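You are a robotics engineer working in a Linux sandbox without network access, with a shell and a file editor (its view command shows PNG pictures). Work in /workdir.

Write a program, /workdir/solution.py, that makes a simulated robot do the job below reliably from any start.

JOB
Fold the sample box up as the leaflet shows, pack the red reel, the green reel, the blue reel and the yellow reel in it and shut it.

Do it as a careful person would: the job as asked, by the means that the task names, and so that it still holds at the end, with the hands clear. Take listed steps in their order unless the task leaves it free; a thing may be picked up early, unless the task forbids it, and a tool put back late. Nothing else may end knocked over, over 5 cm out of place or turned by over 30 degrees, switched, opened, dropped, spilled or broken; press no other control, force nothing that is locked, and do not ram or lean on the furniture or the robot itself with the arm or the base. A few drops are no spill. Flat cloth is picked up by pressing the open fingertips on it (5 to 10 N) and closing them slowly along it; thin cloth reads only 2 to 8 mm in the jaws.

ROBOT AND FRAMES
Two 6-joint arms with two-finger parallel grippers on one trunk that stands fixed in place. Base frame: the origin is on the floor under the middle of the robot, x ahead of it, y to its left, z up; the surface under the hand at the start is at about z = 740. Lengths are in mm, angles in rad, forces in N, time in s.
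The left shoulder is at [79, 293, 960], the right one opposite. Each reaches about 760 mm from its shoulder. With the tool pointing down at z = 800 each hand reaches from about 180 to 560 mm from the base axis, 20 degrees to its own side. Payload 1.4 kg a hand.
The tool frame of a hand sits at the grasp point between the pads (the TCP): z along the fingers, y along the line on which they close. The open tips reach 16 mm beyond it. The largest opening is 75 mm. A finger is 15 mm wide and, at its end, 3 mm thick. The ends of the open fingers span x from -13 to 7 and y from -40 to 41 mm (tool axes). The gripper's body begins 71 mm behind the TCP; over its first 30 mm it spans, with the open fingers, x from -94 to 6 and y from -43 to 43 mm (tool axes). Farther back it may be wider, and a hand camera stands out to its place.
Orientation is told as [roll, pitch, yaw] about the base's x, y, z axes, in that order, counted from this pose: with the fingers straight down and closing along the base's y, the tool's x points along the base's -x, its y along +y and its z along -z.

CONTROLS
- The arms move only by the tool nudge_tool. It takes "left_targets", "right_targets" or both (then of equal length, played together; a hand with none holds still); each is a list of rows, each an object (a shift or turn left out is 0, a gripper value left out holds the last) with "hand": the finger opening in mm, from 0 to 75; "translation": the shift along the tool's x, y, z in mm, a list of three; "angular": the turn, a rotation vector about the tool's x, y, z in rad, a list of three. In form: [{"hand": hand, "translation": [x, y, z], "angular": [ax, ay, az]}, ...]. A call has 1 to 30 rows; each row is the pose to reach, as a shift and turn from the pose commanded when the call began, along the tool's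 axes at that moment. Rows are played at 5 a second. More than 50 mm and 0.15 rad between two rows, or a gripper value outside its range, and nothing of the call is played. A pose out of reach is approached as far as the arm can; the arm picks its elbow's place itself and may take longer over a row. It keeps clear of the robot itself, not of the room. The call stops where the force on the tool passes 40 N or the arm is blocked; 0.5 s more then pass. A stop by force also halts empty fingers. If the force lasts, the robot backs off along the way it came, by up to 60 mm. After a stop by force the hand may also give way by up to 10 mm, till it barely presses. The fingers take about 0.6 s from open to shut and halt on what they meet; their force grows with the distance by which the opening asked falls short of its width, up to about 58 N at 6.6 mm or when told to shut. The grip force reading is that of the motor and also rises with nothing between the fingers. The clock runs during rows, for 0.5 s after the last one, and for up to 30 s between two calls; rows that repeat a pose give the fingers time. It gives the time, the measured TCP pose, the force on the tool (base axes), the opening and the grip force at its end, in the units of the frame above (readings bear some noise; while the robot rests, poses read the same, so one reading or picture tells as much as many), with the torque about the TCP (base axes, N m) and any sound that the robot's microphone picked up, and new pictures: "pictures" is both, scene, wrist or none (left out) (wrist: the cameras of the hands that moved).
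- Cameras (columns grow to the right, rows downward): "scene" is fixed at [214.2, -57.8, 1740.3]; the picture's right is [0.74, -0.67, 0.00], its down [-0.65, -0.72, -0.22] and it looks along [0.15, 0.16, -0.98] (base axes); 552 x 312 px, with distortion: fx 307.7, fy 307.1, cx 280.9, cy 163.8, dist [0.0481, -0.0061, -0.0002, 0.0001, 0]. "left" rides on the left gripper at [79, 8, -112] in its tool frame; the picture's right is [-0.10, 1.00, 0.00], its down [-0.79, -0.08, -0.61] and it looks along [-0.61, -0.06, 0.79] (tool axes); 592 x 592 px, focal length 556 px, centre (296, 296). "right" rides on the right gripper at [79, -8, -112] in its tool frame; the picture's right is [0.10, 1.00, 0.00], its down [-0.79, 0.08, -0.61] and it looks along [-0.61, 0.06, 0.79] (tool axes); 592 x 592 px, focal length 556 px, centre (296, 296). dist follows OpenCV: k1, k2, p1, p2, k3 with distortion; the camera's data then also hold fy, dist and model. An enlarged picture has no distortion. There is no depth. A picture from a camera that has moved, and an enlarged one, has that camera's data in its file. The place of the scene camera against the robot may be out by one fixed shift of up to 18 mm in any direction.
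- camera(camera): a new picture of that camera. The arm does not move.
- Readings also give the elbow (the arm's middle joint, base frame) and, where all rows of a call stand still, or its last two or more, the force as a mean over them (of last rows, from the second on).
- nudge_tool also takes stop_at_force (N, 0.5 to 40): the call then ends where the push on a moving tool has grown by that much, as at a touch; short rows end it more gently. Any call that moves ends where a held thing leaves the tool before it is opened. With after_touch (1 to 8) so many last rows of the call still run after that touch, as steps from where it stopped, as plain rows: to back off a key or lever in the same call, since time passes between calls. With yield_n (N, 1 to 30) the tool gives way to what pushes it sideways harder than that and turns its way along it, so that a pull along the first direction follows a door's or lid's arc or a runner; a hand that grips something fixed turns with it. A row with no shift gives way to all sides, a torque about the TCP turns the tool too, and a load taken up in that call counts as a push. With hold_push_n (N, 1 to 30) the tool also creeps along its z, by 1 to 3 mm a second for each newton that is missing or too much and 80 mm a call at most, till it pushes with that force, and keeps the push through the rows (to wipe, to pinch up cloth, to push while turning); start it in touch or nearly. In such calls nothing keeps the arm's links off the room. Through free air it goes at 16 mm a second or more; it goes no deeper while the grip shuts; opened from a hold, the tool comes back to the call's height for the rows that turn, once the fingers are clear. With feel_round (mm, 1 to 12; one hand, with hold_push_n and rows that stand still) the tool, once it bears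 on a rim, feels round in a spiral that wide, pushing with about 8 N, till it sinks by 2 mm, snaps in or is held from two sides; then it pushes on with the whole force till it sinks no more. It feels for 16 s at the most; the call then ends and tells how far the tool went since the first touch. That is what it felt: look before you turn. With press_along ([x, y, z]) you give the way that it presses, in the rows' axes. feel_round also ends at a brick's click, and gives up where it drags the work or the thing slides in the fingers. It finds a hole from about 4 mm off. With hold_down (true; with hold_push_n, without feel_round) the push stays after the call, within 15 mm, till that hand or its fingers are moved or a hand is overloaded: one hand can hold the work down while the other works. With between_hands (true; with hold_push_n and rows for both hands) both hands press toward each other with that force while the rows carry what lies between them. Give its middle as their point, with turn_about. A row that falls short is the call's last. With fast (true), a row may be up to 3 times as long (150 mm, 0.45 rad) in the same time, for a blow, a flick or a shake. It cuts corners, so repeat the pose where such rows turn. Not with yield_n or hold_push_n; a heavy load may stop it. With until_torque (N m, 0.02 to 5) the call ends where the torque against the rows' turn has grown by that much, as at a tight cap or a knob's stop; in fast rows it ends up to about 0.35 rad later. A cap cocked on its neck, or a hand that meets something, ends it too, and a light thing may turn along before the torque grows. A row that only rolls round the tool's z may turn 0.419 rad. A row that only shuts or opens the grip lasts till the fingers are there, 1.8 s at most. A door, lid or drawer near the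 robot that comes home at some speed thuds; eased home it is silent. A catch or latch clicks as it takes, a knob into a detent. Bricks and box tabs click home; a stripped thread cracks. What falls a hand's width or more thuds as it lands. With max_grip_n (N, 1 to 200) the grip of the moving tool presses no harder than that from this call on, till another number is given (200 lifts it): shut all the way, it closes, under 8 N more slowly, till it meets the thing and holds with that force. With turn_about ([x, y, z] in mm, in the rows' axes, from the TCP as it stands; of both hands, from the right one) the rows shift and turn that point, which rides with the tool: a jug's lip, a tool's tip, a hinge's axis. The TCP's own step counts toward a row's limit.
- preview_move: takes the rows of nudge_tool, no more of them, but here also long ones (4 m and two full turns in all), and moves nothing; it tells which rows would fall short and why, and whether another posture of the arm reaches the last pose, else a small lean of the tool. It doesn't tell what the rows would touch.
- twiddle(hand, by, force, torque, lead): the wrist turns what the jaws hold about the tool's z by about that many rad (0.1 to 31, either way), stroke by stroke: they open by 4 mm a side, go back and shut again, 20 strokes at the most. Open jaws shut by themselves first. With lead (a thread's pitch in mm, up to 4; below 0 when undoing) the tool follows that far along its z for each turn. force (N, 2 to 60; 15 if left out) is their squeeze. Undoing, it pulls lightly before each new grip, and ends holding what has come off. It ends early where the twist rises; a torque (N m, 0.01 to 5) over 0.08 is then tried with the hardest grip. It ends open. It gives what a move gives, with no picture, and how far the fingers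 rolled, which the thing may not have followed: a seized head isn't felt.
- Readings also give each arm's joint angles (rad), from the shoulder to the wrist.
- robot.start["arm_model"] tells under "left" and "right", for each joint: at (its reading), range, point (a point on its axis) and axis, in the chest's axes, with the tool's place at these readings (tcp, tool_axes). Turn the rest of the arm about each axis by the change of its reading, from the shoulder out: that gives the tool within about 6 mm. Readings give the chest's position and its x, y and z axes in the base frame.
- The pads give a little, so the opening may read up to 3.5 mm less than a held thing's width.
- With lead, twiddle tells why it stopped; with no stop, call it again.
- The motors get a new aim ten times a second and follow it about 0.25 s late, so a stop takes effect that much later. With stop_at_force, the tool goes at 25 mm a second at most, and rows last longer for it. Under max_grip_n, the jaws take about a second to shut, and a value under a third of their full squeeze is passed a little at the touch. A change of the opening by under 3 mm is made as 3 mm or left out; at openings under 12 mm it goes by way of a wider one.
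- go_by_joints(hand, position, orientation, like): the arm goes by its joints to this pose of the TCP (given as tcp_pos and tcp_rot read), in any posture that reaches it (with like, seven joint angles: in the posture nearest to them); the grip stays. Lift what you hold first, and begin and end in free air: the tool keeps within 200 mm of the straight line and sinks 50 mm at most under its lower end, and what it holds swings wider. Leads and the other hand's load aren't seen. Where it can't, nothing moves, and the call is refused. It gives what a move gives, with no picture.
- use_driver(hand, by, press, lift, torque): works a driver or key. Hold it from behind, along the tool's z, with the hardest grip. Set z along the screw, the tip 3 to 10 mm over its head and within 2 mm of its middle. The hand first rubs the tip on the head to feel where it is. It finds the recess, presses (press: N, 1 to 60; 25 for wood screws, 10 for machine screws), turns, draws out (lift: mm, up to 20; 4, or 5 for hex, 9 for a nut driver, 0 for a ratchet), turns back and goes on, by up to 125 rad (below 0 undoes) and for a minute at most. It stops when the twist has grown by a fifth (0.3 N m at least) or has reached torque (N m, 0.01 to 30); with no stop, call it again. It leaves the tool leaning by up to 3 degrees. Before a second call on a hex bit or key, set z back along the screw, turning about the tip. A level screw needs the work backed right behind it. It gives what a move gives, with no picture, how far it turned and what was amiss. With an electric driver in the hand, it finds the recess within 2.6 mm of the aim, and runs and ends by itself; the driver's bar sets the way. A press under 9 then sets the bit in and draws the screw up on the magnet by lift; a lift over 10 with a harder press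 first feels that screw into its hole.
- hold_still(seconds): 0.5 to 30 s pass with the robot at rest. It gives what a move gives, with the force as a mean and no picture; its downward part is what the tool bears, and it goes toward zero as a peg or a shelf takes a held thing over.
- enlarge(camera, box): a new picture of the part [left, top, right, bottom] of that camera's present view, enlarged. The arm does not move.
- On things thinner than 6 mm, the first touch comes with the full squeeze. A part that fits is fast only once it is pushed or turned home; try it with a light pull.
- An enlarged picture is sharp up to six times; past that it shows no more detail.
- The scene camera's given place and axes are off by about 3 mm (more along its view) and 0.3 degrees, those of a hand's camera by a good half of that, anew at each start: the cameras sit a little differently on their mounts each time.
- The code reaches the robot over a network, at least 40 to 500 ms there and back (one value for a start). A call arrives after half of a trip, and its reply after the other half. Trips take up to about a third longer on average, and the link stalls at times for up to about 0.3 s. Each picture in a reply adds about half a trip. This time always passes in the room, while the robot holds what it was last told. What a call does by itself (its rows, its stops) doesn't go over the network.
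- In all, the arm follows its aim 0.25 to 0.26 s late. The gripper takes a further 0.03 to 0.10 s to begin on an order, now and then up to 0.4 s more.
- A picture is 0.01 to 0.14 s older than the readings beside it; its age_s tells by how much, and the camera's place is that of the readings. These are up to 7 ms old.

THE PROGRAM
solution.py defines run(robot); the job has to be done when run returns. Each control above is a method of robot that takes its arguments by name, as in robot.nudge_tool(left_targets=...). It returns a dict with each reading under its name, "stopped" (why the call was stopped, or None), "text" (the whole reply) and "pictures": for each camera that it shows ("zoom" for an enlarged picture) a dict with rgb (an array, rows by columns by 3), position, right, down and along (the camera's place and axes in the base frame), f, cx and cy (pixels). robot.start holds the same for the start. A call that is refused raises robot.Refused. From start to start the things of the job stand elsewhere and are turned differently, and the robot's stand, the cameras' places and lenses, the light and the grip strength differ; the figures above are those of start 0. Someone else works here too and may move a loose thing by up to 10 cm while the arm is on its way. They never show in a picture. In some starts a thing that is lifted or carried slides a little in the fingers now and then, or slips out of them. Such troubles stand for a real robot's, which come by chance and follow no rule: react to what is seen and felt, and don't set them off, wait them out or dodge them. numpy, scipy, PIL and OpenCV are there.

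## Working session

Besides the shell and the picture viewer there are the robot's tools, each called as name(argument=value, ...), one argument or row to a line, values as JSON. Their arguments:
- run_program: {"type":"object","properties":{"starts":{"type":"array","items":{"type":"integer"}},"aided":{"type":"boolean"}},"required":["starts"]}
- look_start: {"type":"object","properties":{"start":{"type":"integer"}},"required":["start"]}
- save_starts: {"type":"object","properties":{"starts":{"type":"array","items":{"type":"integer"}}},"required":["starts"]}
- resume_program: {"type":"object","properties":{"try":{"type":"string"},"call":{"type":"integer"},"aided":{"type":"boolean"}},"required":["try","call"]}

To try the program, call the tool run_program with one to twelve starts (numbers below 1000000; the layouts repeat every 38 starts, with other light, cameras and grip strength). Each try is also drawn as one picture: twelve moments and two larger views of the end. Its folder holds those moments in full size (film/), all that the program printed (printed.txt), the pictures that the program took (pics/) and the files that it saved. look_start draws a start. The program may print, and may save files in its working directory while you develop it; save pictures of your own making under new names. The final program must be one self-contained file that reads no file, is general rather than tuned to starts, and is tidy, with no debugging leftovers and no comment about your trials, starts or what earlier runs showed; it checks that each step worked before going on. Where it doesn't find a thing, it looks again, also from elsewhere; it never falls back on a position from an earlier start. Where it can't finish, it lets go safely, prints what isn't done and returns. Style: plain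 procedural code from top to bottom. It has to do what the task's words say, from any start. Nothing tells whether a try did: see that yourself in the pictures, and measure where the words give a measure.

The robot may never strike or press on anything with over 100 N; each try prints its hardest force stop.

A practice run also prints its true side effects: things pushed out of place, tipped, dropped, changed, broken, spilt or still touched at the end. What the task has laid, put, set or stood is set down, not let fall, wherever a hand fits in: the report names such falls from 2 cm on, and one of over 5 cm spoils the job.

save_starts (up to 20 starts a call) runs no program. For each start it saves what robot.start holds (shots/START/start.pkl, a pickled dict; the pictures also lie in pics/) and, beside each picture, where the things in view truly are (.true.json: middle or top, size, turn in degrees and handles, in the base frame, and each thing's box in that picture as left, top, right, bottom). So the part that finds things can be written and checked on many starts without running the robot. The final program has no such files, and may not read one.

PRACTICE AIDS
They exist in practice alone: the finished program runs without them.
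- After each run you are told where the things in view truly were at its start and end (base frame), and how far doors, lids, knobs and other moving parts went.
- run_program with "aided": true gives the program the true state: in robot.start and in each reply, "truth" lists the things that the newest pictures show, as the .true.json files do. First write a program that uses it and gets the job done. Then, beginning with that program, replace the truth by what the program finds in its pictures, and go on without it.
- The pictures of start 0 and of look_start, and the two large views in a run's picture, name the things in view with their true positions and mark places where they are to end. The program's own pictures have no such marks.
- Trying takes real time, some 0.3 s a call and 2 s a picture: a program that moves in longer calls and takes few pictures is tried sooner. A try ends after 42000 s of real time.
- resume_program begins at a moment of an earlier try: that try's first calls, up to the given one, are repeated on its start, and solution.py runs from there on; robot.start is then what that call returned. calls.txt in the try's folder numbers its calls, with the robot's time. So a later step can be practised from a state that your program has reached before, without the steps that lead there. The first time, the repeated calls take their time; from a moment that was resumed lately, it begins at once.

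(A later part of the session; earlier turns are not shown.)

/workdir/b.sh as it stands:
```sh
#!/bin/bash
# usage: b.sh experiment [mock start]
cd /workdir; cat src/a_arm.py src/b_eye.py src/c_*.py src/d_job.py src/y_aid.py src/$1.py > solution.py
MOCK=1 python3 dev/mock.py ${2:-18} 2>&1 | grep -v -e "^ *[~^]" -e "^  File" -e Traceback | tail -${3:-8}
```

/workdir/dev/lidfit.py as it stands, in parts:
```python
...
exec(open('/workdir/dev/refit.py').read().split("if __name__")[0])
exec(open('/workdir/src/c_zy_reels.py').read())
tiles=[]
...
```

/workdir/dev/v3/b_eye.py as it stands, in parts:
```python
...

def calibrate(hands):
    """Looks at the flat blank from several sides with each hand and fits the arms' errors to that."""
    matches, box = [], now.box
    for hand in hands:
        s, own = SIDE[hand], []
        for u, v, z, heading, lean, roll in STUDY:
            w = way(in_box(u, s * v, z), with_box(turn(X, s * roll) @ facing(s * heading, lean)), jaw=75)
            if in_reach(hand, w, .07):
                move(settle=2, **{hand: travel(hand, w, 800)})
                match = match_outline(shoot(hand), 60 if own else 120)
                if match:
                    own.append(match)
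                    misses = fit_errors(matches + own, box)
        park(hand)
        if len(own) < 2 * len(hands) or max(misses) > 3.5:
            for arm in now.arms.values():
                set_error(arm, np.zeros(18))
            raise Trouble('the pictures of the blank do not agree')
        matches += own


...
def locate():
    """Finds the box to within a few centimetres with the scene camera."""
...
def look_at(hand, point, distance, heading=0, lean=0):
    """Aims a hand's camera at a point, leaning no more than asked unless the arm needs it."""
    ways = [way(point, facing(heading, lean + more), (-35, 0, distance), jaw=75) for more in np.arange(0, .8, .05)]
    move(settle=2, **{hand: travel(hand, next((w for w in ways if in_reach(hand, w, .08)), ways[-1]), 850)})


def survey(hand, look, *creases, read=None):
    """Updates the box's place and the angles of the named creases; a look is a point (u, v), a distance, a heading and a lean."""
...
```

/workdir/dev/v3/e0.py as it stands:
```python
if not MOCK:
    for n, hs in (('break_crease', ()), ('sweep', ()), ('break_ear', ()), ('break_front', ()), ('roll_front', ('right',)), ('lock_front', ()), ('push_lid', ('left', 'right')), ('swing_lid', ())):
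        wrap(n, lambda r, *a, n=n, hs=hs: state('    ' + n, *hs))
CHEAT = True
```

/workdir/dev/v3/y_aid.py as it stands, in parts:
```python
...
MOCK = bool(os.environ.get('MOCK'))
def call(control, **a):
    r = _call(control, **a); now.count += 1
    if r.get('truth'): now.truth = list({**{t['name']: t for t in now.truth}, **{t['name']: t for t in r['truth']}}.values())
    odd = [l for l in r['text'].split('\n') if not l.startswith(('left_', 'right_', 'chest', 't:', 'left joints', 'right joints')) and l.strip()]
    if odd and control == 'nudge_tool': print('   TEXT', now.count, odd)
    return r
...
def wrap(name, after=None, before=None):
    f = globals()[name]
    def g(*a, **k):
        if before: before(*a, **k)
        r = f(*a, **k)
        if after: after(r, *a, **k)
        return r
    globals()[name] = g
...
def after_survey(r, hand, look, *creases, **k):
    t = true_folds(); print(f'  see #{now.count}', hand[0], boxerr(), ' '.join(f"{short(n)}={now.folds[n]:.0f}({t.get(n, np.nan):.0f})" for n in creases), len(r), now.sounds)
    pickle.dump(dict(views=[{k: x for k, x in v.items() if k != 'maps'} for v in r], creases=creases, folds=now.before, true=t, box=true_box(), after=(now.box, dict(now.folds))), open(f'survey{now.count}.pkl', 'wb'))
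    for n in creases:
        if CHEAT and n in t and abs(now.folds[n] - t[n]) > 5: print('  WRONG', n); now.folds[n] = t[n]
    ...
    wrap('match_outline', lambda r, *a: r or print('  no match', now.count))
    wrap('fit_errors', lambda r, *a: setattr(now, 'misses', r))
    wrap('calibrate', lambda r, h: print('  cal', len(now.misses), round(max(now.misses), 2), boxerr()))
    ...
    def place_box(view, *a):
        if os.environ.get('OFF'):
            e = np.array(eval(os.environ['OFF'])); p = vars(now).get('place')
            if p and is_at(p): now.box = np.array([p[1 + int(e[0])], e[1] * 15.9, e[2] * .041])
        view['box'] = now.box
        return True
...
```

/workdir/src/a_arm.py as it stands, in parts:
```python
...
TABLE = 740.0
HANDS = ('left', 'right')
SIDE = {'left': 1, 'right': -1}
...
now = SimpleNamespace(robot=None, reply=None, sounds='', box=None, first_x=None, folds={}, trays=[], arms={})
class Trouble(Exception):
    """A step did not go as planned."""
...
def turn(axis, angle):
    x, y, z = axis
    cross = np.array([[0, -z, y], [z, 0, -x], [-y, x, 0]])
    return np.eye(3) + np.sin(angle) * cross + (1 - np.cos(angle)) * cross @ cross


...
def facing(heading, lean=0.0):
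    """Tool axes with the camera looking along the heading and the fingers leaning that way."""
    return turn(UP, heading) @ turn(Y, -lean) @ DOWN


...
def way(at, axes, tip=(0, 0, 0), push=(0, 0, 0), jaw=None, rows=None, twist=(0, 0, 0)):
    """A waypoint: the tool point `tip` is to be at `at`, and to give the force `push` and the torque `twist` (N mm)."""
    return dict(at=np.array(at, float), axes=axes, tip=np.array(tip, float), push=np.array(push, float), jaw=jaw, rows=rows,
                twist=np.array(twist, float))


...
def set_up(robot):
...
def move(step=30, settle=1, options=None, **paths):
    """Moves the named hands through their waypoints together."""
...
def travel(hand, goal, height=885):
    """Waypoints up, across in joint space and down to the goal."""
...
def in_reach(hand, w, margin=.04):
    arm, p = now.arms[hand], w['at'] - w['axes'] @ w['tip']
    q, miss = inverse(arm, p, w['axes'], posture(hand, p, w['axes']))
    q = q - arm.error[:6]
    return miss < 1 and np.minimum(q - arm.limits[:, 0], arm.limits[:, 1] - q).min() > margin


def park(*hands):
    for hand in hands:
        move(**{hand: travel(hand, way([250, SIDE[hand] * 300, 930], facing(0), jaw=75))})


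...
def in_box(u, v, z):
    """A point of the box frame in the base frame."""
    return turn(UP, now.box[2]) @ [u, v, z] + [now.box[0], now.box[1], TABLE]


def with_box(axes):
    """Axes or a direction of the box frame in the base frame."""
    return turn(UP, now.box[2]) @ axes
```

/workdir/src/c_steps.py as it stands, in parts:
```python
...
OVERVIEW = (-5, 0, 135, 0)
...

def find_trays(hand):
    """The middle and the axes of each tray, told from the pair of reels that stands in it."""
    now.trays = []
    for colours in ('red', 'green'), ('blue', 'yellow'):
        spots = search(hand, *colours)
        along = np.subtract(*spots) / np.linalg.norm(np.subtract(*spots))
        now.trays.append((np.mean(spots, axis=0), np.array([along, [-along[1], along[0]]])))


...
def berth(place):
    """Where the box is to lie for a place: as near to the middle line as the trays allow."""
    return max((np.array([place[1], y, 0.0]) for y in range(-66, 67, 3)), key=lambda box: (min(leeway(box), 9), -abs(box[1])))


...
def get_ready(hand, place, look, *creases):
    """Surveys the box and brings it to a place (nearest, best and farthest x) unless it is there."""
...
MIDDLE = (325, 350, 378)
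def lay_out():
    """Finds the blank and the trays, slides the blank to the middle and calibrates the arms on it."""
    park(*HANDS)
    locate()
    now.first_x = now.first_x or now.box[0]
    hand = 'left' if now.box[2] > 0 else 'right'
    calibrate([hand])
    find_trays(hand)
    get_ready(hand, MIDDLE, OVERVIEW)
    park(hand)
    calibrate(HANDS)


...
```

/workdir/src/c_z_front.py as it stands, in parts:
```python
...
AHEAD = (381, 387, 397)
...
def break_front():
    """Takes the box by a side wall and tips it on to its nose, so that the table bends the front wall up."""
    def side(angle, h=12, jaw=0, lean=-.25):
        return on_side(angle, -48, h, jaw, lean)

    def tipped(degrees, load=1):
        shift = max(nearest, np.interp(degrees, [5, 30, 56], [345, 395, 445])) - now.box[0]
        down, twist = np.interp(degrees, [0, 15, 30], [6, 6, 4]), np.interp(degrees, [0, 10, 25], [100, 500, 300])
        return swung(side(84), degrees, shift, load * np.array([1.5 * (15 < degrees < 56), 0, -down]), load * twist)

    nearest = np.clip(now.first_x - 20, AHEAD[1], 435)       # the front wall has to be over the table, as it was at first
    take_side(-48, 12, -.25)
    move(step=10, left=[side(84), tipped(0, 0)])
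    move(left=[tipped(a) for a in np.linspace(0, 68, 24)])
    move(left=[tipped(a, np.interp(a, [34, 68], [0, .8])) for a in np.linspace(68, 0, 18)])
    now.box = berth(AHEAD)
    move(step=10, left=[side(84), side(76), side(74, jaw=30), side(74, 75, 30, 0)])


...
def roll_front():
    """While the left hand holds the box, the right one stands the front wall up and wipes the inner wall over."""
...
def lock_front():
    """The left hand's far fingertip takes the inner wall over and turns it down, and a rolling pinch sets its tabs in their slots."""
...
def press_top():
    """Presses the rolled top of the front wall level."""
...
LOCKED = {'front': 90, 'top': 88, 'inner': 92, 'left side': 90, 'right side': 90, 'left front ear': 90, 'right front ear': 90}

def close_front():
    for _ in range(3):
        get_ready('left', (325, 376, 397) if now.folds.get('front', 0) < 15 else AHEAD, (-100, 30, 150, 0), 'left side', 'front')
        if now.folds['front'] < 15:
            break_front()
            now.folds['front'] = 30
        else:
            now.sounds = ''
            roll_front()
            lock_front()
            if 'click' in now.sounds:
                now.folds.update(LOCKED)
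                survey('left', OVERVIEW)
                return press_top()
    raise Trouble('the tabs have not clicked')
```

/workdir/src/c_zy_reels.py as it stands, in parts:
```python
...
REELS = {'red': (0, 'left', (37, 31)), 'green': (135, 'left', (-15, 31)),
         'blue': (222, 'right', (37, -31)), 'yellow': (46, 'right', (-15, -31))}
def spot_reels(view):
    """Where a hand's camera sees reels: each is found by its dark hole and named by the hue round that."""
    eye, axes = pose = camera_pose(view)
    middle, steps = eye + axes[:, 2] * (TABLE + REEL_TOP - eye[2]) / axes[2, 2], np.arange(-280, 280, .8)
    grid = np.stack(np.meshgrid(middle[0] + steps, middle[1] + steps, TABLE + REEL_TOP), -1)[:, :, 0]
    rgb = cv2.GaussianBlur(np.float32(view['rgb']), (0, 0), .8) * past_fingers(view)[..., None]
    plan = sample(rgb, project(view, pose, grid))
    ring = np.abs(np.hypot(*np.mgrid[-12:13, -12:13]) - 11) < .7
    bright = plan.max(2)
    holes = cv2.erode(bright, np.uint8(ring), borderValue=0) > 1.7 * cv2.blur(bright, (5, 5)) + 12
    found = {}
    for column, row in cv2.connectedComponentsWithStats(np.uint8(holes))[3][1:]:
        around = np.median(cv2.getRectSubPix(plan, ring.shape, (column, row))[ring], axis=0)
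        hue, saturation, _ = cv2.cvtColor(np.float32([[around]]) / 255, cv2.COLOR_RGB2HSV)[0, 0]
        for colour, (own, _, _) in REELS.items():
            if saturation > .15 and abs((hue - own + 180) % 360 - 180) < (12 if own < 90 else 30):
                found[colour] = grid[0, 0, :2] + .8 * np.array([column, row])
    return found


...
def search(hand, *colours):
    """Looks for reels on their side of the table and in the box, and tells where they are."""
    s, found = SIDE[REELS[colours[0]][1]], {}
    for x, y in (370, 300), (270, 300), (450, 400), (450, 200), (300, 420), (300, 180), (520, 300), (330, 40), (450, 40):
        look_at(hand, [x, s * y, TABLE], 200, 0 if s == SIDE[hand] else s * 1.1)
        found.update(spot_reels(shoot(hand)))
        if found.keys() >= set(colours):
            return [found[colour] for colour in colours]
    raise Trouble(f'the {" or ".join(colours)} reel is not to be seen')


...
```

```bash
cd /workdir; python3 - <<'E'
p='src/c_steps.py'; s=open(p).read()
s=s.replace('''def find_trays(hand):
    """The middle and the axes of each tray, told from the pair of reels that stands in it."""
    now.trays = []
    for colours in ('red', 'green'), ('blue', 'yellow'):
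        spots = search(hand, *colours)
        along = np.subtract(*spots) / np.linalg.norm(np.subtract(*spots))
        now.trays.append((np.mean(spots, axis=0), np.array([along, [-along[1], along[0]]])))
''','''def find_tray(hand):
    """The middle and the axes of the tray on a hand's side, told from the pair of reels that stands in it."""
    spots = search(hand, *[colour for colour in REELS if REELS[colour][1] == hand])
    park(hand)
    along = np.subtract(*spots) / np.linalg.norm(np.subtract(*spots))
    return np.mean(spots, axis=0), np.array([along, [-along[1], along[0]]])
''')
s=s.replace('''    hand = 'left' if now.box[2] > 0 else 'right'
    calibrate([hand])
    find_trays(hand)
    get_ready(hand, MIDDLE, OVERVIEW)
    park(hand)
    calibrate(HANDS)
''','''    calibrate(2)
    now.trays = [find_tray(hand) for hand in HANDS]
    hand = 'left' if now.box[2] > 0 else 'right'
    get_ready(hand, MIDDLE, OVERVIEW)
    park(hand)
    calibrate(4)
''')
open(p,'w').write(s)
p='src/c_zy_reels.py'; s=open(p).read()
s=s.replace("    s, found = SIDE[REELS[colours[0]][1]], {}\n","    found = {}\n").replace("look_at(hand, [x, s * y, TABLE], 200, 0 if s == SIDE[hand] else s * 1.1)","look_at(hand, [x, SIDE[hand] * y, TABLE], 200)")
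s=s.replace('"""Looks for reels on their side of the table','"""Looks for reels on a hand\'s side of the table')
open(p,'w').write(s)
p='src/b_eye.py'; s=open(p).read()
s=s.replace('''def calibrate(hands):
    """Looks at the flat blank from several sides with each hand and fits the arms' errors to that."""
    matches, box = [], now.box
    for hand in hands:''','''def calibrate(least):
    """Looks at the flat blank from at least so many sides with each hand and fits the arms' errors to that."""
    matches, box = [], now.box
    for hand in HANDS:''')
s=s.replace("if len(own) < 2 * len(hands) or max(misses) > 3.5:","if len(own) < least or max(misses) > 3.5:")
open(p,'w').write(s)
E
cat > src/e7.py <<'E'
def run(robot):
    set_up(robot)
    global match_outline
    n=[]
    match_outline=lambda v,*a: n.append(v['hand'][0]) or True
    park(*HANDS); locate(); now.first_x=now.box[0]; calibrate(2); now.trays=[find_tray(h) for h in HANDS]
    out=[berth(MIDDLE)[1]]
    now.folds.update({'left side':87,'right side':87}); out+=[berth(MIDDLE)[1],berth(AHEAD)[1]]
    now.folds.update(LOCKED); out+=[berth((0,255,0))[1]]
    now.folds.update({'left wing':90,'right wing':90}); out+=[berth((0,358,0))[1]]
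    print(''.join(n),np.array(out))
E
for s in $(seq 0 19); do echo -n "$s "; ./b.sh e7 $s 10 | grep -v "mock ok"; done
```

```text
0 lllllllrrrrr [51.  0.  0. 15.  0.]
1 lllrrrrrrr [0. 0. 0. 0. 0.]
2 lllllllrrrrrrr [-36.   0.   0.   0.   0.]
3 lllllrrrrr [21.  0.  0. 12.  0.]
4 lllllllrrrrrr [54.  9.  0. 45.  6.]
5 lllllllrrrrr [30.  0.  0.  3.  0.]
6 lllllrrrrr [0. 0. 0. 0. 0.]
7 lllllllrrrrrrr [0. 0. 0. 0. 0.]
8 lllrrrrrrr [-51.  -3.   0. -39.   0.]
9 lllllrrrrrrr [-21. -21. -24.  -9.   0.]
10 lllllllrrrrrrr [-27.   0.   0.   0.   0.]
11 lllllllrrr [54.  9.  6. 27.  0.]
12 llllllrrrrrrr [66. 12. 12. 24. 12.]
13     park(*HANDS); locate(); now.first_x=now.box[0]; calibrate(2); now.trays=[find_tray(h) for h in HANDS]
    raise Trouble('the pictures of the blank do not agree')
<run_path>.Trouble: the pictures of the blank do not agree
14     park(*HANDS); locate(); now.first_x=now.box[0]; calibrate(2); now.trays=[find_tray(h) for h in HANDS]
    raise Trouble('the pictures of the blank do not agree')
<run_path>.Trouble: the pictures of the blank do not agree
15 lllllllrrrrrrr [0. 0. 0. 0. 0.]
16 lllllllrrrrrrr [-45.   0.   0. -15.   0.]
17 lllllllrrrr [0. 0. 0. 0. 0.]
18 lllllllrrrrrrr [3. 0. 0. 0. 0.]
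19 lllllllrrr [30.  0.  0. 30.  0.]
```

```bash
cd /workdir; python3 - <<'E'
p='src/b_eye.py'; s=open(p).read()
old=s[s.index("            w = way(in_box(u, s * v, z), with_box(turn(X, s * roll)"):s.index("                match = match_outline(")]
new='''            ways = (way(in_box(u - back, s * v, z), with_box(turn(X, s * roll) @ facing(s * heading, lean + back / 300)), jaw=75)
                    for back in (0, 40, 80))
            w = next((w for w in ways if in_reach(hand, w, .07)), None)
            if w:
                move(settle=2, **{hand: travel(hand, w, 800)})
'''
s=s.replace(old,new)
open(p,'w').write(s)
E
for s in 0 1 3 4 8 9 11 13 14 17 19 16 2; do echo -n "$s "; ./b.sh e7 $s 10 | grep -v "mock ok"; done
```

```text
0 lllllllrrrrrrr [51.  0.  0. 15.  0.]
1 llllllrrrrrrr [0. 0. 0. 0. 0.]
3 llllllrrrrrrr [21.  0.  0. 12.  0.]
4 lllllllrrrrrrr [54.  9.  0. 45.  6.]
8 lllllllrrrrrrr [-51.  -3.   0. -39.   0.]
9 llllllrrrrrrr [-21. -21. -24.  -9.   0.]
11 lllllllrrrrrrr [54.  9.  6. 27.  0.]
13 lllllllrrrrrr [48.  0.  0.  0.  0.]
14 lllllllrrrrr [6. 0. 0. 3. 0.]
17 lllllllrrrrrr [0. 0. 0. 0. 0.]
19 lllllllrrrrrrr [30.  0.  0. 30.  0.]
16 lllllllrrrrrrr [-45.   0.   0. -15.   0.]
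2 lllllllrrrrrrr [-36.   0.   0.   0.   0.]
```

```bash
cd /workdir; sed -i 's/now.box = np.array(\[p\[1 + int(e\[0\])\], e\[1\] \* 15.9, e\[2\] \* .041\])/now.box = np.array([p[1 + int(e[0])], berth(p)[1] + e[1] * 13, e[2] * .041])/' src/y_aid.py; f() { grep -v -e "^==" -e "(3, -22, -25, 20)" -e "is folded" | cut -c1-170; }; for s in 4 8 12; do echo "start $s"; ./b.sh e0 $s 100 | f; done; for o in "(1,1,0)" "(-1,1,0)" "(1,-1,1)"; do echo "4 $o"; OFF=$o ./b.sh e0 4 100 | f; done;  for o in "(1,-1,0)" "(-1,-1,0)"; do echo "8 $o"; OFF=$o ./b.sh e0 8 100 | f; done
```

```text
start 4
   ARMS 262 10 [[303.0, 89.0, 722.0], [252.0, -34.0, 783.0]] ([(3, -107, 24, -81), (3, -2, 66, -69)], [305.0, 15.0, 836.0])
mock ok 775 calls
start 8
mock ok 768 calls
start 12
   ARMS 246 9 [[303.0, 92.0, 722.0], [252.0, -32.0, 783.0]] ([(3, -107, 24, -81), (3, -2, 66, -69)], [305.0, 18.0, 837.0])
mock ok 733 calls
4 (1,1,0)
   lean 151 0.04 True [400.   9. 743.] [0.83 1.37 0.52 1.51 2.1  0.84]
   ARMS 261 10 [[329.0, 99.0, 720.0], [280.0, -22.0, 782.0]] ([(3, -107, 24, -81), (3, -2, 66, -69)], [332.0, 26.0, 835.0])
   lean 271 0.05 True [481. -40. 822.] [ 0.54  1.34  0.24  1.5   1.55 -0.01]
mock ok 807 calls
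4 (-1,1,0)
   ARMS 262 7 [[279.0, 102.0, 726.0], [226.0, -21.0, 783.0]] ([(3, -107, 24, -81), (3, -2, 66, -69)], [281.0, 28.0, 840.0])
   ARMS 263 8 [[279.0, 102.0, 726.0], [226.0, -22.0, 783.0]] ([(3, -107, 24, -81), (3, -2, 66, -69)], [281.0, 28.0, 840.0])
   ARMS 267 10 [[279.0, 102.0, 726.0], [252.0, -39.0, 786.0]] ([(1, 75, -11, 11), (1, -87, 20, 10)], [344.0, 67.0, 922.0])
   MOCK 315 right {'platform'} 0 [225.0, -36.0, 791.0]
mock ok 808 calls
4 (1,-1,1)
Trying to lay the blank ready: the box does not stay in its place.
Trying to lay the blank ready: the box does not stay in its place.
Trying to lay the blank ready: the box does not stay in its place.
Not done: lay the blank ready, fold the left side up, fold the right side up, fold the left ears in, fold the right ears in, roll the front wall over, fold the tuck up, f
mock ok 361 calls
8 (1,-1,0)
   lean 101 0.03 True [400.  -6. 743.] [0.82 1.36 0.53 1.51 2.1  0.83]
   lean 237 0.04 True [481.  46. 822.] [ 0.54  1.34  0.24  1.51  1.55 -0.02]
mock ok 790 calls
8 (-1,-1,0)
   ARMS 228 8 [[227.0, 28.0, 783.0], [279.0, -97.0, 725.0]] ([(3, -2, 66, -69), (3, -107, 24, -81)], [278.0, -10.0, 853.0])
   ARMS 229 9 [[227.0, 28.0, 783.0], [279.0, -97.0, 725.0]] ([(3, -2, 66, -69), (3, -107, 24, -81)], [280.0, -8.0, 853.0])
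   MOCK 313 right {'platform'} 0 [225.0, -62.0, 792.0]
mock ok 791 calls
```

```bash
cd /workdir; python3 - <<'E'
p='src/c_z_front.py'; s=open(p).read()
old=s[s.index("def close_front():"):]
new='''def close_front():
    for _ in range(3):
        if 'click' in now.sounds:
            break
        get_ready('left', (325, 376, 397) if now.folds.get('front', 0) < 15 else AHEAD, (-100, 30, 150, 0), 'left side', 'front')
        if now.folds['front'] < 15:
            break_front()
            now.folds['front'] = 30
        else:
            roll_front()
            lock_front()
    if 'click' not in now.sounds:
        raise Trouble('the tabs have not clicked')
    now.folds.update(LOCKED)
    survey('left', OVERVIEW)
    press_top()
'''
s=s.replace(old,new)
s=s.replace("move(step=10, left=[side(84), side(76), side(74, jaw=30), side(74, 75, 30, 0)])","move(step=10, left=[side(84), side(84, jaw=30), side(84, 75, 30, 0)])")
open(p,'w').write(s)
p='src/y_aid.py'; s=open(p).read()
s=s.replace("def call(control, **a):","""import builtins
def print(*a, **k):
    if MOCK or not QUIET or str(a[0]).startswith(('Trying', 'Not done', 'The box', 'Letting')): builtins.print(*a, **k)
    if not MOCK:
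        with open('log.txt', 'a') as f: builtins.print(*a, file=f, **k)
QUIET = False
def call(control, **a):""",1)
s=s.replace("    wrap('fit_errors',","    wrap('find_tray', lambda r, h: print('  tray', r[0].round(), [t['centre'][:2] for t in now.truth if 'tray' in t['name']]))\n    wrap('fit_errors',")
open(p,'w').write(s)
E
echo "QUIET = True" >> src/e0.py; ./b.sh e0 12 3
```

```text
   ARMS 680 2 [[341.0, 48.0, 894.0], [288.0, -4.0, 784.0]] ([(3, -22, -25, 20), (3, -84, 65, -62)], [305.0, 19.0, 891.0])
The box is folded, packed and shut.
mock ok 733 calls
```

run_program(
  starts=[12,1,4],
  aided=true,
)

```text
start 12: the program ran to its end; ended at 416 s after 162 calls; force stops 1, the hardest at 50 N; side effects: sample box right side is still touched; picture: runs/113_start12/film.png
truly, at the start (base frame, mm): sample box middle [312.0, 80.0, 741.0], turned -109.0 degrees; reel middle [314.0, 345.0, 754.0], turned -14.0 degrees; sample box inside top [313.0, 79.0, 743.0], turned -109.0 degrees; reel middle [336.0, 432.0, 754.0], turned -14.0 degrees; reel middle [364.0, -180.0, 754.0], turned -120.0 degrees; reel middle [442.0, -225.0, 754.0], turned -120.0 degrees; sample box right back ear middle [368.0, -51.0, 741.0], turned to 0.0 degrees (shut 90.0, open 0.0); sample box right side middle [278.0, -21.0, 741.0], turned to -0.0 degrees (shut 90.0, open 0.0); sample box left front ear middle [253.0, 211.0, 741.0], turned to -0.0 degrees (shut 90.0, open 0.0); sample box left side middle [345.0, 180.0, 741.0], turned to -0.0 degrees (shut 90.0, open 0.0); sample box right lid wing middle [461.0, -71.0, 741.0], turned to 0.0 degrees (shut 90.0, open 0.0); sample box back wall middle [402.0, 49.0, 741.0], turned to -0.0 degrees (shut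 90.0, open 0.0); second sample tray middle [403.0, -203.0, 746.0], turned -120.0 degrees; sample box right front ear middle [186.0, 11.0, 741.0], turned to -0.0 degrees (shut 90.0, open 0.0); first sample tray middle [325.0, 389.0, 746.0], turned -14.0 degrees; sample box left back ear middle [435.0, 149.0, 741.0], turned to 0.0 degrees (shut 90.0, open 0.0)
truly, at the end (base frame, mm): sample box middle [342.0, 52.0, 742.0], turned -93.0 degrees; reel middle [314.0, 345.0, 754.0], turned -14.0 degrees; sample box inside top [344.0, 51.0, 743.0], turned -93.0 degrees; reel middle [364.0, -180.0, 754.0], turned -120.0 degrees; reel middle [442.0, -225.0, 754.0], turned -120.0 degrees; sample box right side middle [336.0, -54.0, 741.0], turned to -0.0 degrees (shut 90.0, open 0.0); sample box right back ear middle [431.0, -59.0, 742.0], turned to 0.2 degrees (shut 90.0, open 0.0); sample box right front ear middle [239.0, -48.0, 742.0], turned to 0.3 degrees (shut 90.0, open 0.0); sample box back wall middle [438.0, 46.0, 742.0], turned to -0.0 degrees (shut 90.0, open 0.0); second sample tray middle [403.0, -203.0, 746.0], turned -120.0 degrees; sample box front wall middle [247.0, 57.0, 742.0], turned to 0.0 degrees (shut 90.0, open 0.0); sample box wall top middle [219.0, 58.0, 742.0], turned to 0.0 degrees (shut 90.0, open 0.0); sample box right lid wing middle [526.0, -54.0, 742.0], turned to 0.0 degrees (shut 90.0, open 0.0); sample box left side middle [347.0, 136.0, 765.0], turned to 82.7 degrees (shut 90.0, open 0.0); sample box inner wall middle [192.0, 60.0, 742.0], turned to -0.0 degrees (shut 90.0, open 0.0); sample box lid middle [528.0, 41.0, 741.0], turned to 0.0 degrees (shut 90.0, open 0.0)
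truly, parts that move: sample box right back ear turns from 90 (shut) to 0 (open) degrees: 0 at the start, 0 to 0.2 on the way, 0.2 at the end; sample box right side turns from 90 (shut) to 0 (open) degrees: -0 at the start, -0 to -0 on the way, -0 at the end; sample box left front ear turns from 90 (shut) to 0 (open) degrees: -0 at the start, -24.9 to -0 on the way, -8.9 at the end; sample box left side turns from 90 (shut) to 0 (open) degrees: -0 at the start, -0 to 145.4 on the way, 82.7 at the end; sample box right lid wing turns from 90 (shut) to 0 (open) degrees: 0 at the start, 0 to 0 on the way, 0 at the end; sample box back wall turns from 90 (shut) to 0 (open) degrees: -0 at the start, -0 to 0.1 on the way, -0 at the end; sample box right front ear turns from 90 (shut) to 0 (open) degrees: -0 at the start, -0 to 0.3 on the way, 0.3 at the end; sample box left back ear turns from 90 (shut) to 0 (open) degrees: 0 at the start, -24.8 to 0 on the way, -8.9 at the end
Trying to fold the right side up: a move was cut short: stopped in row 21 (right hand): the force on the tool passed its limit at 50 N (the readings are from after the stop); the commanded pose is now the measured one.
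Letting go: a move was cut short: out of reach.
Trying to fold the right side up: a move was cut short: out of reach.
Letting go: a move was cut short: out of reach.
Trying to fold the right side up: a move was cut short: out of reach.
Letting go: a move was cut short: out of reach.
Not done: fold the right side up, fold the left ears in, fold the right ears in, roll the front wall over, fold the tuck up, fold the left wing up, fold the right wing up, crease the back wall, pack the red reel, pack the green reel, pack the blue reel, pack the yellow reel, shut the lid.

start 1: the program ran to its end; ended at 1414 s after 524 calls; force stops 0; side effects: none; picture: runs/113_start1/film.png
truly, at the start (base frame, mm): sample box middle [423.0, -22.0, 741.0], turned -118.0 degrees; reel middle [389.0, 422.0, 754.0], turned -166.0 degrees; sample box inside top [425.0, -23.0, 743.0], turned -118.0 degrees; reel middle [411.0, 335.0, 754.0], turned -166.0 degrees; reel middle [455.0, -314.0, 754.0], turned 67.0 degrees; reel middle [372.0, -279.0, 754.0], turned 67.0 degrees; sample box right side middle [374.0, -116.0, 741.0], turned to -0.0 degrees (shut 90.0, open 0.0); sample box left front ear middle [386.0, 116.0, 741.0], turned to -0.0 degrees (shut 90.0, open 0.0); sample box right back ear middle [459.0, -160.0, 741.0], turned to 0.0 degrees (shut 90.0, open 0.0); sample box right front ear middle [288.0, -71.0, 741.0], turned to -0.0 degrees (shut 90.0, open 0.0); second sample tray middle [414.0, -297.0, 746.0], turned 67.0 degrees; sample box inner wall middle [290.0, 47.0, 741.0], turned to 0.0 degrees (shut 90.0, open 0.0); sample box wall top middle [314.0, 35.0, 741.0], turned to -0.0 degrees (shut 90.0, open 0.0); sample box front wall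 middle [338.0, 22.0, 741.0], turned to -0.0 degrees (shut 90.0, open 0.0); sample box left side middle [472.0, 71.0, 741.0], turned to -0.0 degrees (shut 90.0, open 0.0); sample box back wall middle [508.0, -67.0, 741.0], turned to -0.0 degrees (shut 90.0, open 0.0)
truly, at the end (base frame, mm): sample box middle [410.0, -4.0, 742.0], turned -90.0 degrees; reel middle [389.0, 422.0, 754.0], turned -166.0 degrees; sample box inside top [412.0, -4.0, 743.0], turned -90.0 degrees; reel middle [411.0, 335.0, 754.0], turned -166.0 degrees; reel middle [455.0, -314.0, 754.0], turned 67.0 degrees; reel middle [372.0, -279.0, 754.0], turned 67.0 degrees; second sample tray middle [414.0, -297.0, 746.0], turned 67.0 degrees; first sample tray middle [400.0, 378.0, 746.0], turned -166.0 degrees; sample box right front ear middle [341.0, -66.0, 775.0], turned to 89.3 degrees (shut 90.0, open 0.0); sample box left front ear middle [341.0, 51.0, 768.0], turned to 86.8 degrees (shut 90.0, open 0.0); sample box right side middle [410.0, -94.0, 764.0], turned to 68.6 degrees (shut 90.0, open 0.0); sample box left side middle [411.0, 80.0, 766.0], turned to 84.8 degrees (shut 90.0, open 0.0); sample box inner wall middle [317.0, -3.0, 803.0], turned to 18.7 degrees (shut 90.0, open 0.0); sample box wall top middle [306.0, -3.0, 779.0], turned to 53.1 degrees (shut 90.0, open 0.0); sample box front wall middle [322.0, -3.0, 759.0], turned to 45.2 degrees (shut 90.0, open 0.0); sample box right back ear middle [477.0, -69.0, 774.0], turned to 93.4 degrees (shut 90.0, open 0.0)
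truly, parts that move: sample box right side turns from 90 (shut) to 0 (open) degrees: -0 at the start, -0 to 144.7 on the way, 68.6 at the end; sample box left front ear turns from 90 (shut) to 0 (open) degrees: -0 at the start, -27.1 to 172 on the way, 86.8 at the end; sample box right back ear turns from 90 (shut) to 0 (open) degrees: 0 at the start, -23.1 to 172 on the way, 93.4 at the end; sample box right front ear turns from 90 (shut) to 0 (open) degrees: -0 at the start, -23.2 to 172 on the way, 89.3 at the end; sample box inner wall turns from 90 (shut) to 0 (open) degrees: 0 at the start, 0 to 108.1 on the way, 18.7 at the end; sample box wall top turns from 90 (shut) to 0 (open) degrees: -0 at the start, -0 to 98.1 on the way, 53.1 at the end; sample box front wall turns from 90 (shut) to 0 (open) degrees: -0 at the start, -0 to 90.7 on the way, 45.2 at the end; sample box left side turns from 90 (shut) to 0 (open) degrees: -0 at the start, -0 to 146.1 on the way, 84.8 at the end
Trying to roll the front wall over: the tabs have not clicked.
Trying to roll the front wall over: the box is not as it should be.
Trying to roll the front wall over: the box is not as it should be.
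Not done: roll the front wall over, fold the tuck up, fold the left wing up, fold the right wing up, crease the back wall, pack the red reel, pack the green reel, pack the blue reel, pack the yellow reel, shut the lid.

start 4: the program ran to its end; ended at 2461 s after 945 calls; force stops 0; side effects: none; picture: runs/113_start4/film.png
truly, at the start (base frame, mm): sample box middle [379.0, 53.0, 741.0], turned -76.0 degrees; reel middle [453.0, 274.0, 754.0], turned 3.0 degrees; sample box inside top [381.0, 54.0, 743.0], turned -76.0 degrees; reel middle [448.0, 364.0, 754.0], turned 3.0 degrees; reel middle [452.0, -263.0, 754.0], turned -24.0 degrees; reel middle [488.0, -180.0, 754.0], turned -24.0 degrees; sample box right front ear middle [311.0, -73.0, 741.0], turned to -0.0 degrees (shut 90.0, open 0.0); sample box right side middle [405.0, -49.0, 741.0], turned to -0.0 degrees (shut 90.0, open 0.0); sample box left side middle [354.0, 156.0, 741.0], turned to -0.0 degrees (shut 90.0, open 0.0); first sample tray middle [450.0, 319.0, 746.0], turned 3.0 degrees; sample box left back ear middle [446.0, 179.0, 741.0], turned to 0.0 degrees (shut 90.0, open 0.0); sample box front wall middle [286.0, 30.0, 741.0], turned to -0.0 degrees (shut 90.0, open 0.0); sample box wall top middle [260.0, 23.0, 741.0], turned to -0.0 degrees (shut 90.0, open 0.0); sample box inner wall middle [234.0, 17.0, 741.0], turned to 0.0 degrees (shut 90.0, open 0.0); sample box left front ear middle [259.0, 132.0, 741.0], turned to -0.0 degrees (shut 90.0, open 0.0); sample box left lid wing middle [540.0, 192.0, 741.0], turned to 0.0 degrees (shut 90.0, open 0.0)
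truly, at the end (base frame, mm): sample box middle [328.0, -11.0, 741.0], turned -77.0 degrees; reel middle [356.0, 31.0, 753.0], turned 23.0 degrees; sample box inside top [329.0, -10.0, 743.0], turned -77.0 degrees; reel middle [304.0, 17.0, 753.0], turned 57.0 degrees; reel middle [367.0, -38.0, 753.0], turned -16.0 degrees; reel middle [315.0, -51.0, 753.0], turned -25.0 degrees; sample box left lid wing middle [375.0, 80.0, 842.0], turned to 89.9 degrees (shut 90.0, open 0.0); sample box right side middle [346.0, -90.0, 766.0], turned to 89.1 degrees (shut 90.0, open 0.0); first sample tray middle [450.0, 319.0, 746.0], turned 3.0 degrees; sample box left side middle [309.0, 69.0, 766.0], turned to 90.0 degrees (shut 90.0, open 0.0); sample box right lid wing middle [410.0, -71.0, 842.0], turned to 89.2 degrees (shut 90.0, open 0.0); second sample tray middle [469.0, -219.0, 746.0], turned -25.0 degrees; sample box wall top middle [261.0, -26.0, 790.0], turned to 87.4 degrees (shut 90.0, open 0.0); sample box front wall middle [258.0, -27.0, 766.0], turned to 89.4 degrees (shut 90.0, open 0.0); sample box inner wall middle [265.0, -25.0, 766.0], turned to 91.8 degrees (shut 90.0, open 0.0); sample box left front ear middle [249.0, 25.0, 766.0], turned to 89.6 degrees (shut 90.0, open 0.0)
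truly, parts that move: sample box right front ear turns from 90 (shut) to 0 (open) degrees: -0 at the start, -26.9 to 172 on the way, 89.6 at the end; sample box right side turns from 90 (shut) to 0 (open) degrees: -0 at the start, -0 to 146.1 on the way, 89.1 at the end; sample box left side turns from 90 (shut) to 0 (open) degrees: -0 at the start, -0 to 146.1 on the way, 90 at the end; sample box left back ear turns from 90 (shut) to 0 (open) degrees: 0 at the start, -27.1 to 172 on the way, 93.3 at the end; sample box front wall turns from 90 (shut) to 0 (open) degrees: -0 at the start, -0 to 90.7 on the way, 89.4 at the end; sample box wall top turns from 90 (shut) to 0 (open) degrees: -0 at the start, -0 to 97.6 on the way, 87.4 at the end; sample box inner wall turns from 90 (shut) to 0 (open) degrees: 0 at the start, 0 to 99.4 on the way, 91.8 at the end; sample box left front ear turns from 90 (shut) to 0 (open) degrees: -0 at the start, -27.1 to 172 on the way, 89.6 at the end
Trying to shut the lid: the lid has caught on something.
Trying to shut the lid: the lid has caught on something.
Trying to shut the lid: the lid has caught on something.
Not done: shut the lid.
```

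```bash
cd /workdir; for s in 12 1 4; do echo "#### $s"; grep -v -e "^  no fit" -e push_lid runs/113_start$s/log.txt | cut -c1-150 | awk 'NR<=90' | grep -v -e break_ear -e "^Not done"; done
```

```text
#### 12
== 0 lay the blank ready #2
  locate 318,70,-18 err 5.5,-10.0,1.0
  no match 20
  cal 12 0.72 312,83,-18 err -0.2,2.5,1.4
  tray [326. 396.] [[403.0, -203.0], [325.0, 389.0]]
  tray [ 406. -200.] [[403.0, -203.0], [325.0, 389.0]]
  see #46 r 312,83,-18 err 0.4,3.1,1.4  2 
  see #58 r 345,66,-2 err 1.5,3.9,1.1  2 
  no match 77
  cal 13 0.73 343,69,-2 err -0.1,6.8,1.4
== 1 fold the left side up #91
  see #95 l 343,70,-2 err -0.0,7.6,1.4 ls=0(0) 2 
    break_crease #102 | 342,57,742 y-3 t0 ls=17
  see #106 l 342,65,-2 err -0.1,7.8,1.2 ls=18(17) 2 
    sweep #138 | 342,57,741 y-3 t0 lbe=-9 lfe=-9 ls=83
  see #144 l 342,65,-2 err 0.0,8.0,1.1 ls=83(83) 2 
== 2 fold the right side up #145
  see #149 r 342,64,-2 err -0.3,6.8,1.2 rs=0(0) 2 
   lean 153 0.05 True [361. -10. 743.] [0.88 1.56 0.24 1.82 2.16 0.98]
   TEXT 154 ['stops so far: 1, the hardest at 50 N', 'stopped in row 21 (right hand): the force on the tool passed its limit at 50 N (the readings are
Trying to fold the right side up: a move was cut short: stopped in row 21 (right hand): the force on the tool passed its limit at 50 N (the readings a
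   TEXT 155 ['stops so far: 1, the hardest at 50 N']
   lean 155 0.03 True [348. -53. 755.] [0.85 1.29 0.88 1.47 2.15 0.89]
   TEXT 156 ['right hand out of reach, approached as far as the arm can: row 1 (row 1: joint 4 at its end (1 is at the shoulder); short by 3.0 mm and 
Letting go: a move was cut short: out of reach.
   TEXT 157 ['right hand out of reach, approached as far as the arm can: row 1 (row 1: joint 4 at its end (1 is at the shoulder); short by 32.0 mm and
Trying to fold the right side up: a move was cut short: out of reach.
   TEXT 158 ['stops so far: 1, the hardest at 50 N']
   TEXT 159 ['right hand out of reach, approached as far as the arm can: row 2 (row 2: joint 4 at its end (1 is at the shoulder); short by 4.0 mm and 
Letting go: a move was cut short: out of reach.
   TEXT 160 ['right hand out of reach, approached as far as the arm can: row 1 (row 1: joint 4 at its end (1 is at the shoulder); short by 31.0 mm and
Trying to fold the right side up: a move was cut short: out of reach.
   TEXT 161 ['stops so far: 1, the hardest at 50 N']
   TEXT 162 ['right hand out of reach, approached as far as the arm can: row 2 (row 2: joint 4 at its end (1 is at the shoulder); short by 3.0 mm and 
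Letting go: a move was cut short: out of reach.
#### 1
== 0 lay the blank ready #2
  locate 430,-20,-27 err 7.0,2.0,1.0
  cal 13 0.65 430,-18,-27 err 7.4,3.7,0.9
  tray [405. 384.] [[414.0, -297.0], [400.0, 378.0]]
  tray [ 424. -295.] [[414.0, -297.0], [400.0, 378.0]]
  see #44 r 430,-18,-27 err 7.3,4.3,0.8  2 
  locate 392,2,-17 err 8.5,4.5,-0.5
  see #64 r 392,2,-16 err 7.7,4.0,0.2  2 
  see #75 r 360,4,-4 err 6.7,4.4,0.0  2 
  no match 94
  cal 13 0.71 360,3,-4 err 7.0,3.0,-0.0
== 1 fold the left side up #108
  see #112 l 361,3,-4 err 7.6,3.3,0.0 ls=0(0) 2 
    break_crease #119 | 352,-1,742 y-4 t0 ls=19
  see #123 l 360,2,-4 err 7.8,2.7,0.1 ls=22(19) 2 
    sweep #154 | 353,-1,741 y-4 t0 lbe=-10 lfe=-10 ls=84
  see #160 l 361,1,-4 err 7.6,2.1,-0.1  2 
  see #171 l 351,4,-0 err 7.7,2.7,0.9 ls=85(84) 2 
== 2 fold the right side up #172
  see #176 r 351,3,-0 err 7.7,1.7,0.9 rs=0(0) 2 
    break_crease #183 | 344,6,742 y0 t0 rs=19
  see #187 r 351,8,1 err 7.1,2.0,0.7 rs=19(19) 2 
    sweep #218 | 344,6,741 y0 t0 rbe=-8 rfe=-8 rs=84
  see #224 r 352,8,1 err 7.6,2.1,0.6 rs=83(84) 2 
== 3 fold the left ears in #225
  see #229 l 351,9,1 err 7.4,2.9,0.7 ls=86(84) lfe=0(-10) lbe=0(-10) 2 
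  WRONG left front ear
  WRONG left back ear
  see #258 l 353,9,0 err 7.9,2.8,0.4 ls=87(85) lfe=94(93) lbe=94(95) 2 
== 4 fold the right ears in #259
  no angle ('right side', 'right front ear', 'right back ear') 263
  see #265 r 353,8,0 err 7.9,2.0,0.4 rs=84(84) rfe=0(-8) rbe=0(-8) 3 
  WRONG right front ear
  WRONG right back ear
  see #294 r 354,8,1 err 8.3,1.7,0.6 rs=84(83) rfe=95(94) rbe=94(94) 2 
== 5 roll the front wall over #295
  see #299 l 353,8,0 err 6.7,2.1,0.4 ls=84(85) front=0(0) 2 
    break_front #307 | 390,0,742 y0 t0 front=31 rbe=94
  see #311 l 396,3,0 err 6.4,3.4,0.5 ls=86(84) front=33(31) 2 
    roll_front #350 r e[-1,-1,-3] F[-3,1,4] o14.6 g0 | 390,1,741 y0 t0 front=89 inner=40 ls=88 rs=88 top=77
    lock_front #368 | 387,-5,742 y0 t0 inner=108 lfe=90 rfe=90 top=70
  see #372 l 386,3,0 err -0.9,8.1,0.1 ls=90(88) front=66(90) 2 
  WRONG front
    roll_front #411 r e[-7,-13,-17] F[-1,1,2] o15.4 g0 | 386,4,742 y-1 t0 front=44 inner=60 ls=85 rs=79 top=54
    lock_front #429 | 397,6,742 y3 t0 inner=18 lfe=73 ls=71 rs=68
Trying to roll the front wall over: the tabs have not clicked.
  see #444 l 405,1,6 err 8.0,-4.8,2.9 ls=68(71) front=78(45) 2 
  WRONG front
  see #455 l 365,-7,0 err -21.2,-7.0,1.2 ls=74(85) front=65(45) 2 
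  WRONG left side
  WRONG front
  locate 418,-2,0 err 7.5,0.5,0.0
Trying to roll the front wall over: the box is not as it should be.
  see #486 l 416,-0,-0 err 6.4,2.8,-0.0  2 
  see #497 l 361,-9,1 err -21.9,-7.6,1.0 ls=72(85) front=62(45) 2 
  WRONG left side
  WRONG front
  locate 418,-2,0 err 7.5,1.5,0.0
Trying to roll the front wall over: the box is not as it should be.
#### 4
== 0 lay the blank ready #2
  locate 370,55,14 err -9.0,2.0,-0.5
  cal 14 0.69 385,52,14 err 5.7,-0.6,0.1
  tray [456. 319.] [[450.0, 319.0], [470.0, -221.0]]
  tray [ 476. -226.] [[450.0, 319.0], [470.0, -221.0]]
  see #53 l 385,52,14 err 6.4,-1.1,0.1  2 
  see #65 l 368,37,8 err 5.5,-1.3,-0.0  2 
  see #77 l 361,43,5 err 6.0,-1.5,-0.2  2 
  cal 14 0.59 363,42,5 err 7.6,-1.9,-0.4
== 1 fold the left side up #110
  see #114 l 363,43,5 err 7.9,-1.5,-0.4 ls=0(-0) 2 
    break_crease #121 | 356,39,741 y4 t0 ls=22
  see #125 l 363,38,4 err 7.3,-0.7,0.1 ls=22(22) 2 
    sweep #156 | 356,39,741 y4 t0 lbe=-10 lfe=-10 ls=84
  see #162 l 364,37,4 err 7.7,-2.1,0.2  2 
  see #173 l 353,54,0 err 7.3,-1.7,-0.6 ls=85(84) 2 
== 2 fold the right side up #174
  see #178 r 353,54,0 err 7.3,-2.2,-0.7 rs=0(0) 2 
    break_crease #185 | 346,56,742 y1 t0 rs=20
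  see #189 r 354,55,0 err 7.8,-0.7,-0.6  2 
  see #202 r 352,36,0 err 7.9,-2.3,0.0 rs=19(20) 2 
    sweep #233 | 344,37,741 y0 t0 rbe=-10 rfe=-10 rs=84
  see #239 r 352,36,0 err 8.2,-0.9,0.2  2 
  see #252 r 353,8,0 err 7.2,-2.0,0.2 rs=85(84) 2 
== 3 fold the left ears in #253
  see #257 l 353,8,0 err 7.2,-1.5,0.2 ls=85(84) lfe=0(-10) lbe=0(-10) 2 
  WRONG left front ear
  WRONG left back ear
  see #286 l 354,9,0 err 8.2,-0.9,0.3 ls=86(84) lfe=95(94) lbe=94(95) 2 
== 4 fold the right ears in #287
  see #291 r 354,8,0 err 7.9,-1.7,0.2 rs=86(84) rfe=0(-10) rbe=0(-10) 2 
  WRONG right front ear
  WRONG right back ear
  see #320 r 355,8,0 err 8.1,-2.0,-0.6 rs=86(85) rfe=95(94) rbe=95(94) 2 
== 5 roll the front wall over #321
  see #325 l 354,8,0 err 6.8,-2.3,-0.7 ls=84(84) front=0(0) 2 
    break_front #333 | 382,9,742 y1 t0 front=32 rbe=94
  see #337 l 389,7,1 err 7.2,-2.0,-0.5 ls=84(83) front=33(32) 2 
    roll_front #376 r e[-2,-1,-4] F[-3,0,4] o15.1 g0 | 383,11,741 y1 t0 front=88 inner=36 lfe=92 ls=88 rfe=92 rs=88 top=81
   TEXT 384 ['stopped in row 2 (left hand): the held thing left the tool; the commanded pose is now the measured one']
   TEXT 390 ['stopped in row 2 (left hand): the held thing left the tool; the commanded pose is now the measured one']
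   TEXT 393 ['heard: click, click']
    lock_front #398 | 383,6,742 y2 t0 inner=95 lfe=90 rfe=90 top=84
  see #402 l 390,3,2 err 6.9,-3.1,0.2  2 heard: click, click
== 6 fold the tuck up #405
  see #409 l 389,3,2 err 6.3,-3.1,0.1  2 heard: click, click
  see #421 l 258,42,0 err 7.6,-1.5,0.1 tuck=1(0) 2 heard: click, click
    break_crease #428 | 244,42,742 y1 t0 tuck=22
  see #432 l 252,41,0 err 8.1,-1.2,-0.5 tuck=22(22) 2 heard: click, click
    sweep #454 | 244,42,742 y1 t0 tuck=57
  see #460 l 252,41,1 err 7.8,-1.0,-0.4 tuck=57(57) 2 heard: click, click
== 7 fold the left wing up #461
  see #465 l 253,41,1 err 9.1,-1.1,-0.2 lw=0(0) 2 heard: click, click
    break_crease #472 | 243,44,742 y1 t0 lw=23 top=87
  see #476 l 253,43,1 err 10.3,-1.4,0.1 lw=22(23) 2 heard: click, click
    sweep #509 | 243,44,742 y1 t0 inner=92 lw=94
  see #515 l 254,43,1 err 9.9,-1.2,0.0 lw=96(94) 2 heard: click, click
== 8 fold the right wing up #516
  see #520 r 252,42,1 err 8.5,-1.8,-0.0 rw=0(0) 2 heard: click, click
    break_crease #527 | 244,43,742 y1 t0 rw=22
  see #531 r 251,42,1 err 7.0,-1.0,-0.1  2 heard: click, click
  see #544 r 264,25,0 err 8.4,-1.7,0.4 rw=24(22) 2 heard: click, click
    sweep #577 | 256,27,742 y0 t0 rw=93
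  see #583 r 262,26,0 err 7.2,-1.1,-0.6  2 heard: click, click
  see #596 r 266,1,0 err 10.0,-2.0,0.3 rw=94(93) 2 heard: click, click
== 9 crease the back wall #597
  see #601 l 265,-1,1 err 9.2,-4.2,0.6 back=0(-0) 2 heard: click, click
  see #605 l 263,-0,1 err 6.9,-3.1,0.6  2 heard: click, click
  see #616 l 360,4,0 err 6.9,-2.5,0.2  2 heard: click, click
  see #652 l 361,3,-0 err 8.5,-3.7,-0.2 back=34(35) 2 heard: click, click
== 10 pack the red reel #653
  see #657 l 360,4,1 err 6.7,-2.9,0.7  2 heard: click, click
  see #671 l 359,4,0 err 6.1,-3.5,0.3  2 heard: click, click
== 11 pack the green reel #672
  see #676 l 360,4,0 err 7.0,-3.4,0.2  2 heard: click, click
  see #687 l 360,4,0 err 7.2,-3.1,0.3  2 heard: click, click
  see #701 l 360,4,1 err 6.6,-3.4,0.5  2 heard: click, click
== 12 pack the blue reel #702
  see #706 r 359,5,0 err 6.5,-2.2,0.5  2 heard: click, click
  see #720 r 360,5,0 err 7.3,-1.5,0.3  2 heard: click, click
== 13 pack the yellow reel #721
  see #725 r 359,5,0 err 6.5,-1.8,0.5  2 heard: click, click
  see #741 r 361,5,1 err 7.5,-0.9,0.5  2 heard: click, click
== 14 shut the lid #742
  see #746 l 361,3,0 err 7.7,-2.8,0.5  2 heard: click, click
  see #757 l 372,4,1 err 6.5,-3.2,0.6  2 heard: click, click
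```

```bash
cd /workdir; sed -i "s/, len(r), now.sounds)/, len(r))/" src/y_aid.py; grep TEXT runs/113_start12/log.txt | head -4 | cut -c1-700; sed -n '/== 14/,$p' runs/113_start4/log.txt | cut -c1-190; sed -n '150,160p' runs/113_start12/calls.txt | cut -c1-200
```

```text
   TEXT 154 ['stops so far: 1, the hardest at 50 N', 'stopped in row 21 (right hand): the force on the tool passed its limit at 50 N (the readings are from after the stop); the commanded pose is now the measured one']
   TEXT 155 ['stops so far: 1, the hardest at 50 N']
   TEXT 156 ['right hand out of reach, approached as far as the arm can: row 1 (row 1: joint 4 at its end (1 is at the shoulder); short by 3.0 mm and 0.035 rad)', 'stops so far: 1, the hardest at 50 N']
   TEXT 157 ['right hand out of reach, approached as far as the arm can: row 1 (row 1: joint 4 at its end (1 is at the shoulder); short by 32.0 mm and 0.122 rad)', 'stops so far: 1, the hardest at 50 N']
== 14 shut the lid #742
  see #746 l 361,3,0 err 7.7,-2.8,0.5  2 heard: click, click
  see #757 l 372,4,1 err 6.5,-3.2,0.6  2 heard: click, click
    push_lid #796 l e[-2,0,0] F[4,0,0] o62.2 g1 r e[-1,-1,-3] F[-1,-1,2] o0.6 g0 | 364,8,741 y1 t0 back=52 lbe=92 lw=90 lid=39 rbe=93
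    push_lid #806 l e[0,1,1] F[0,1,1] o62.2 g0 r e[1,0,2] F[-1,2,-1] o0.6 g0 | 363,8,741 y2 t0 lid=62
    swing_lid #807 | 363,8,741 y2 t0 
    push_lid #814 l e[0,0,1] F[-4,0,1] o54.9 g0 r e[-2,-2,-5] F[5,0,-2] o0.6 g0 | 361,9,741 y3 t0 back=90 lid=64
    push_lid #826 l e[-3,1,-1] F[-6,3,2] o35.8 g2 r e[5,0,1] F[4,0,0] o0.3 g0 | 368,8,741 y2 t0 back=85 lbe=89 lid=73 rbe=89 tuck=107
    push_lid #833 l e[0,0,-1] F[-5,2,4] o38.9 g2 r e[4,-2,1] F[9,-1,0] o0.3 g0 | 368,6,741 y1 t0 back=87 lid=81 tuck=111
    push_lid #845 l e[2,0,4] F[-1,4,10] o66.4 g0 r e[0,-2,-1] F[3,0,0] o75.0 g0 | 365,6,741 y1 t0 back=90 lid=86 tuck=26
  see #853 l 373,3,0 err 8.1,-2.6,-0.7 back=57(50) lid=40(50) 2 heard: click, click
  WRONG back
  WRONG lid
    push_lid #870 l e[12,0,8] F[0,1,0] o61.9 g1 r e[-3,-2,-3] F[-2,-2,1] o0.0 g0 | 365,6,743 y1 t1 back=50 lid=59 rw=91 tuck=44
Trying to shut the lid: the lid has caught on something.
  see #886 l 362,-1,3 err 7.4,-2.9,-0.7 back=57(52) lid=46(52) 2 heard: click, click
  WRONG lid
    push_lid #900 l e[11,0,6] F[6,0,2] o61.9 g0 r e[-1,-1,-2] F[-2,-1,2] o0.0 g45 | 354,3,741 y5 t0 back=52 lbe=93 rbe=94
Trying to shut the lid: the lid has caught on something.
  see #916 l 350,-6,7 err 8.4,-2.7,-1.8 back=54(52) lid=48(52) 2 heard: click, click
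    push_lid #932 l e[11,0,6] F[6,0,1] o61.9 g1 r e[-2,0,-3] F[-2,-2,2] o0.0 g0 | 342,-3,742 y9 t0 rw=90
Trying to shut the lid: the lid has caught on something.
Not done: shut the lid.
150 395.0 s nudge_tool
151 396.4 s nudge_tool
152 398.2 s nudge_tool
153 400.0 s nudge_tool
154 404.9 s nudge_tool
155 406.9 s nudge_tool
156 407.8 s nudge_tool
157 408.9 s nudge_tool
158 410.9 s nudge_tool
159 412.1 s nudge_tool
160 413.2 s nudge_tool
```

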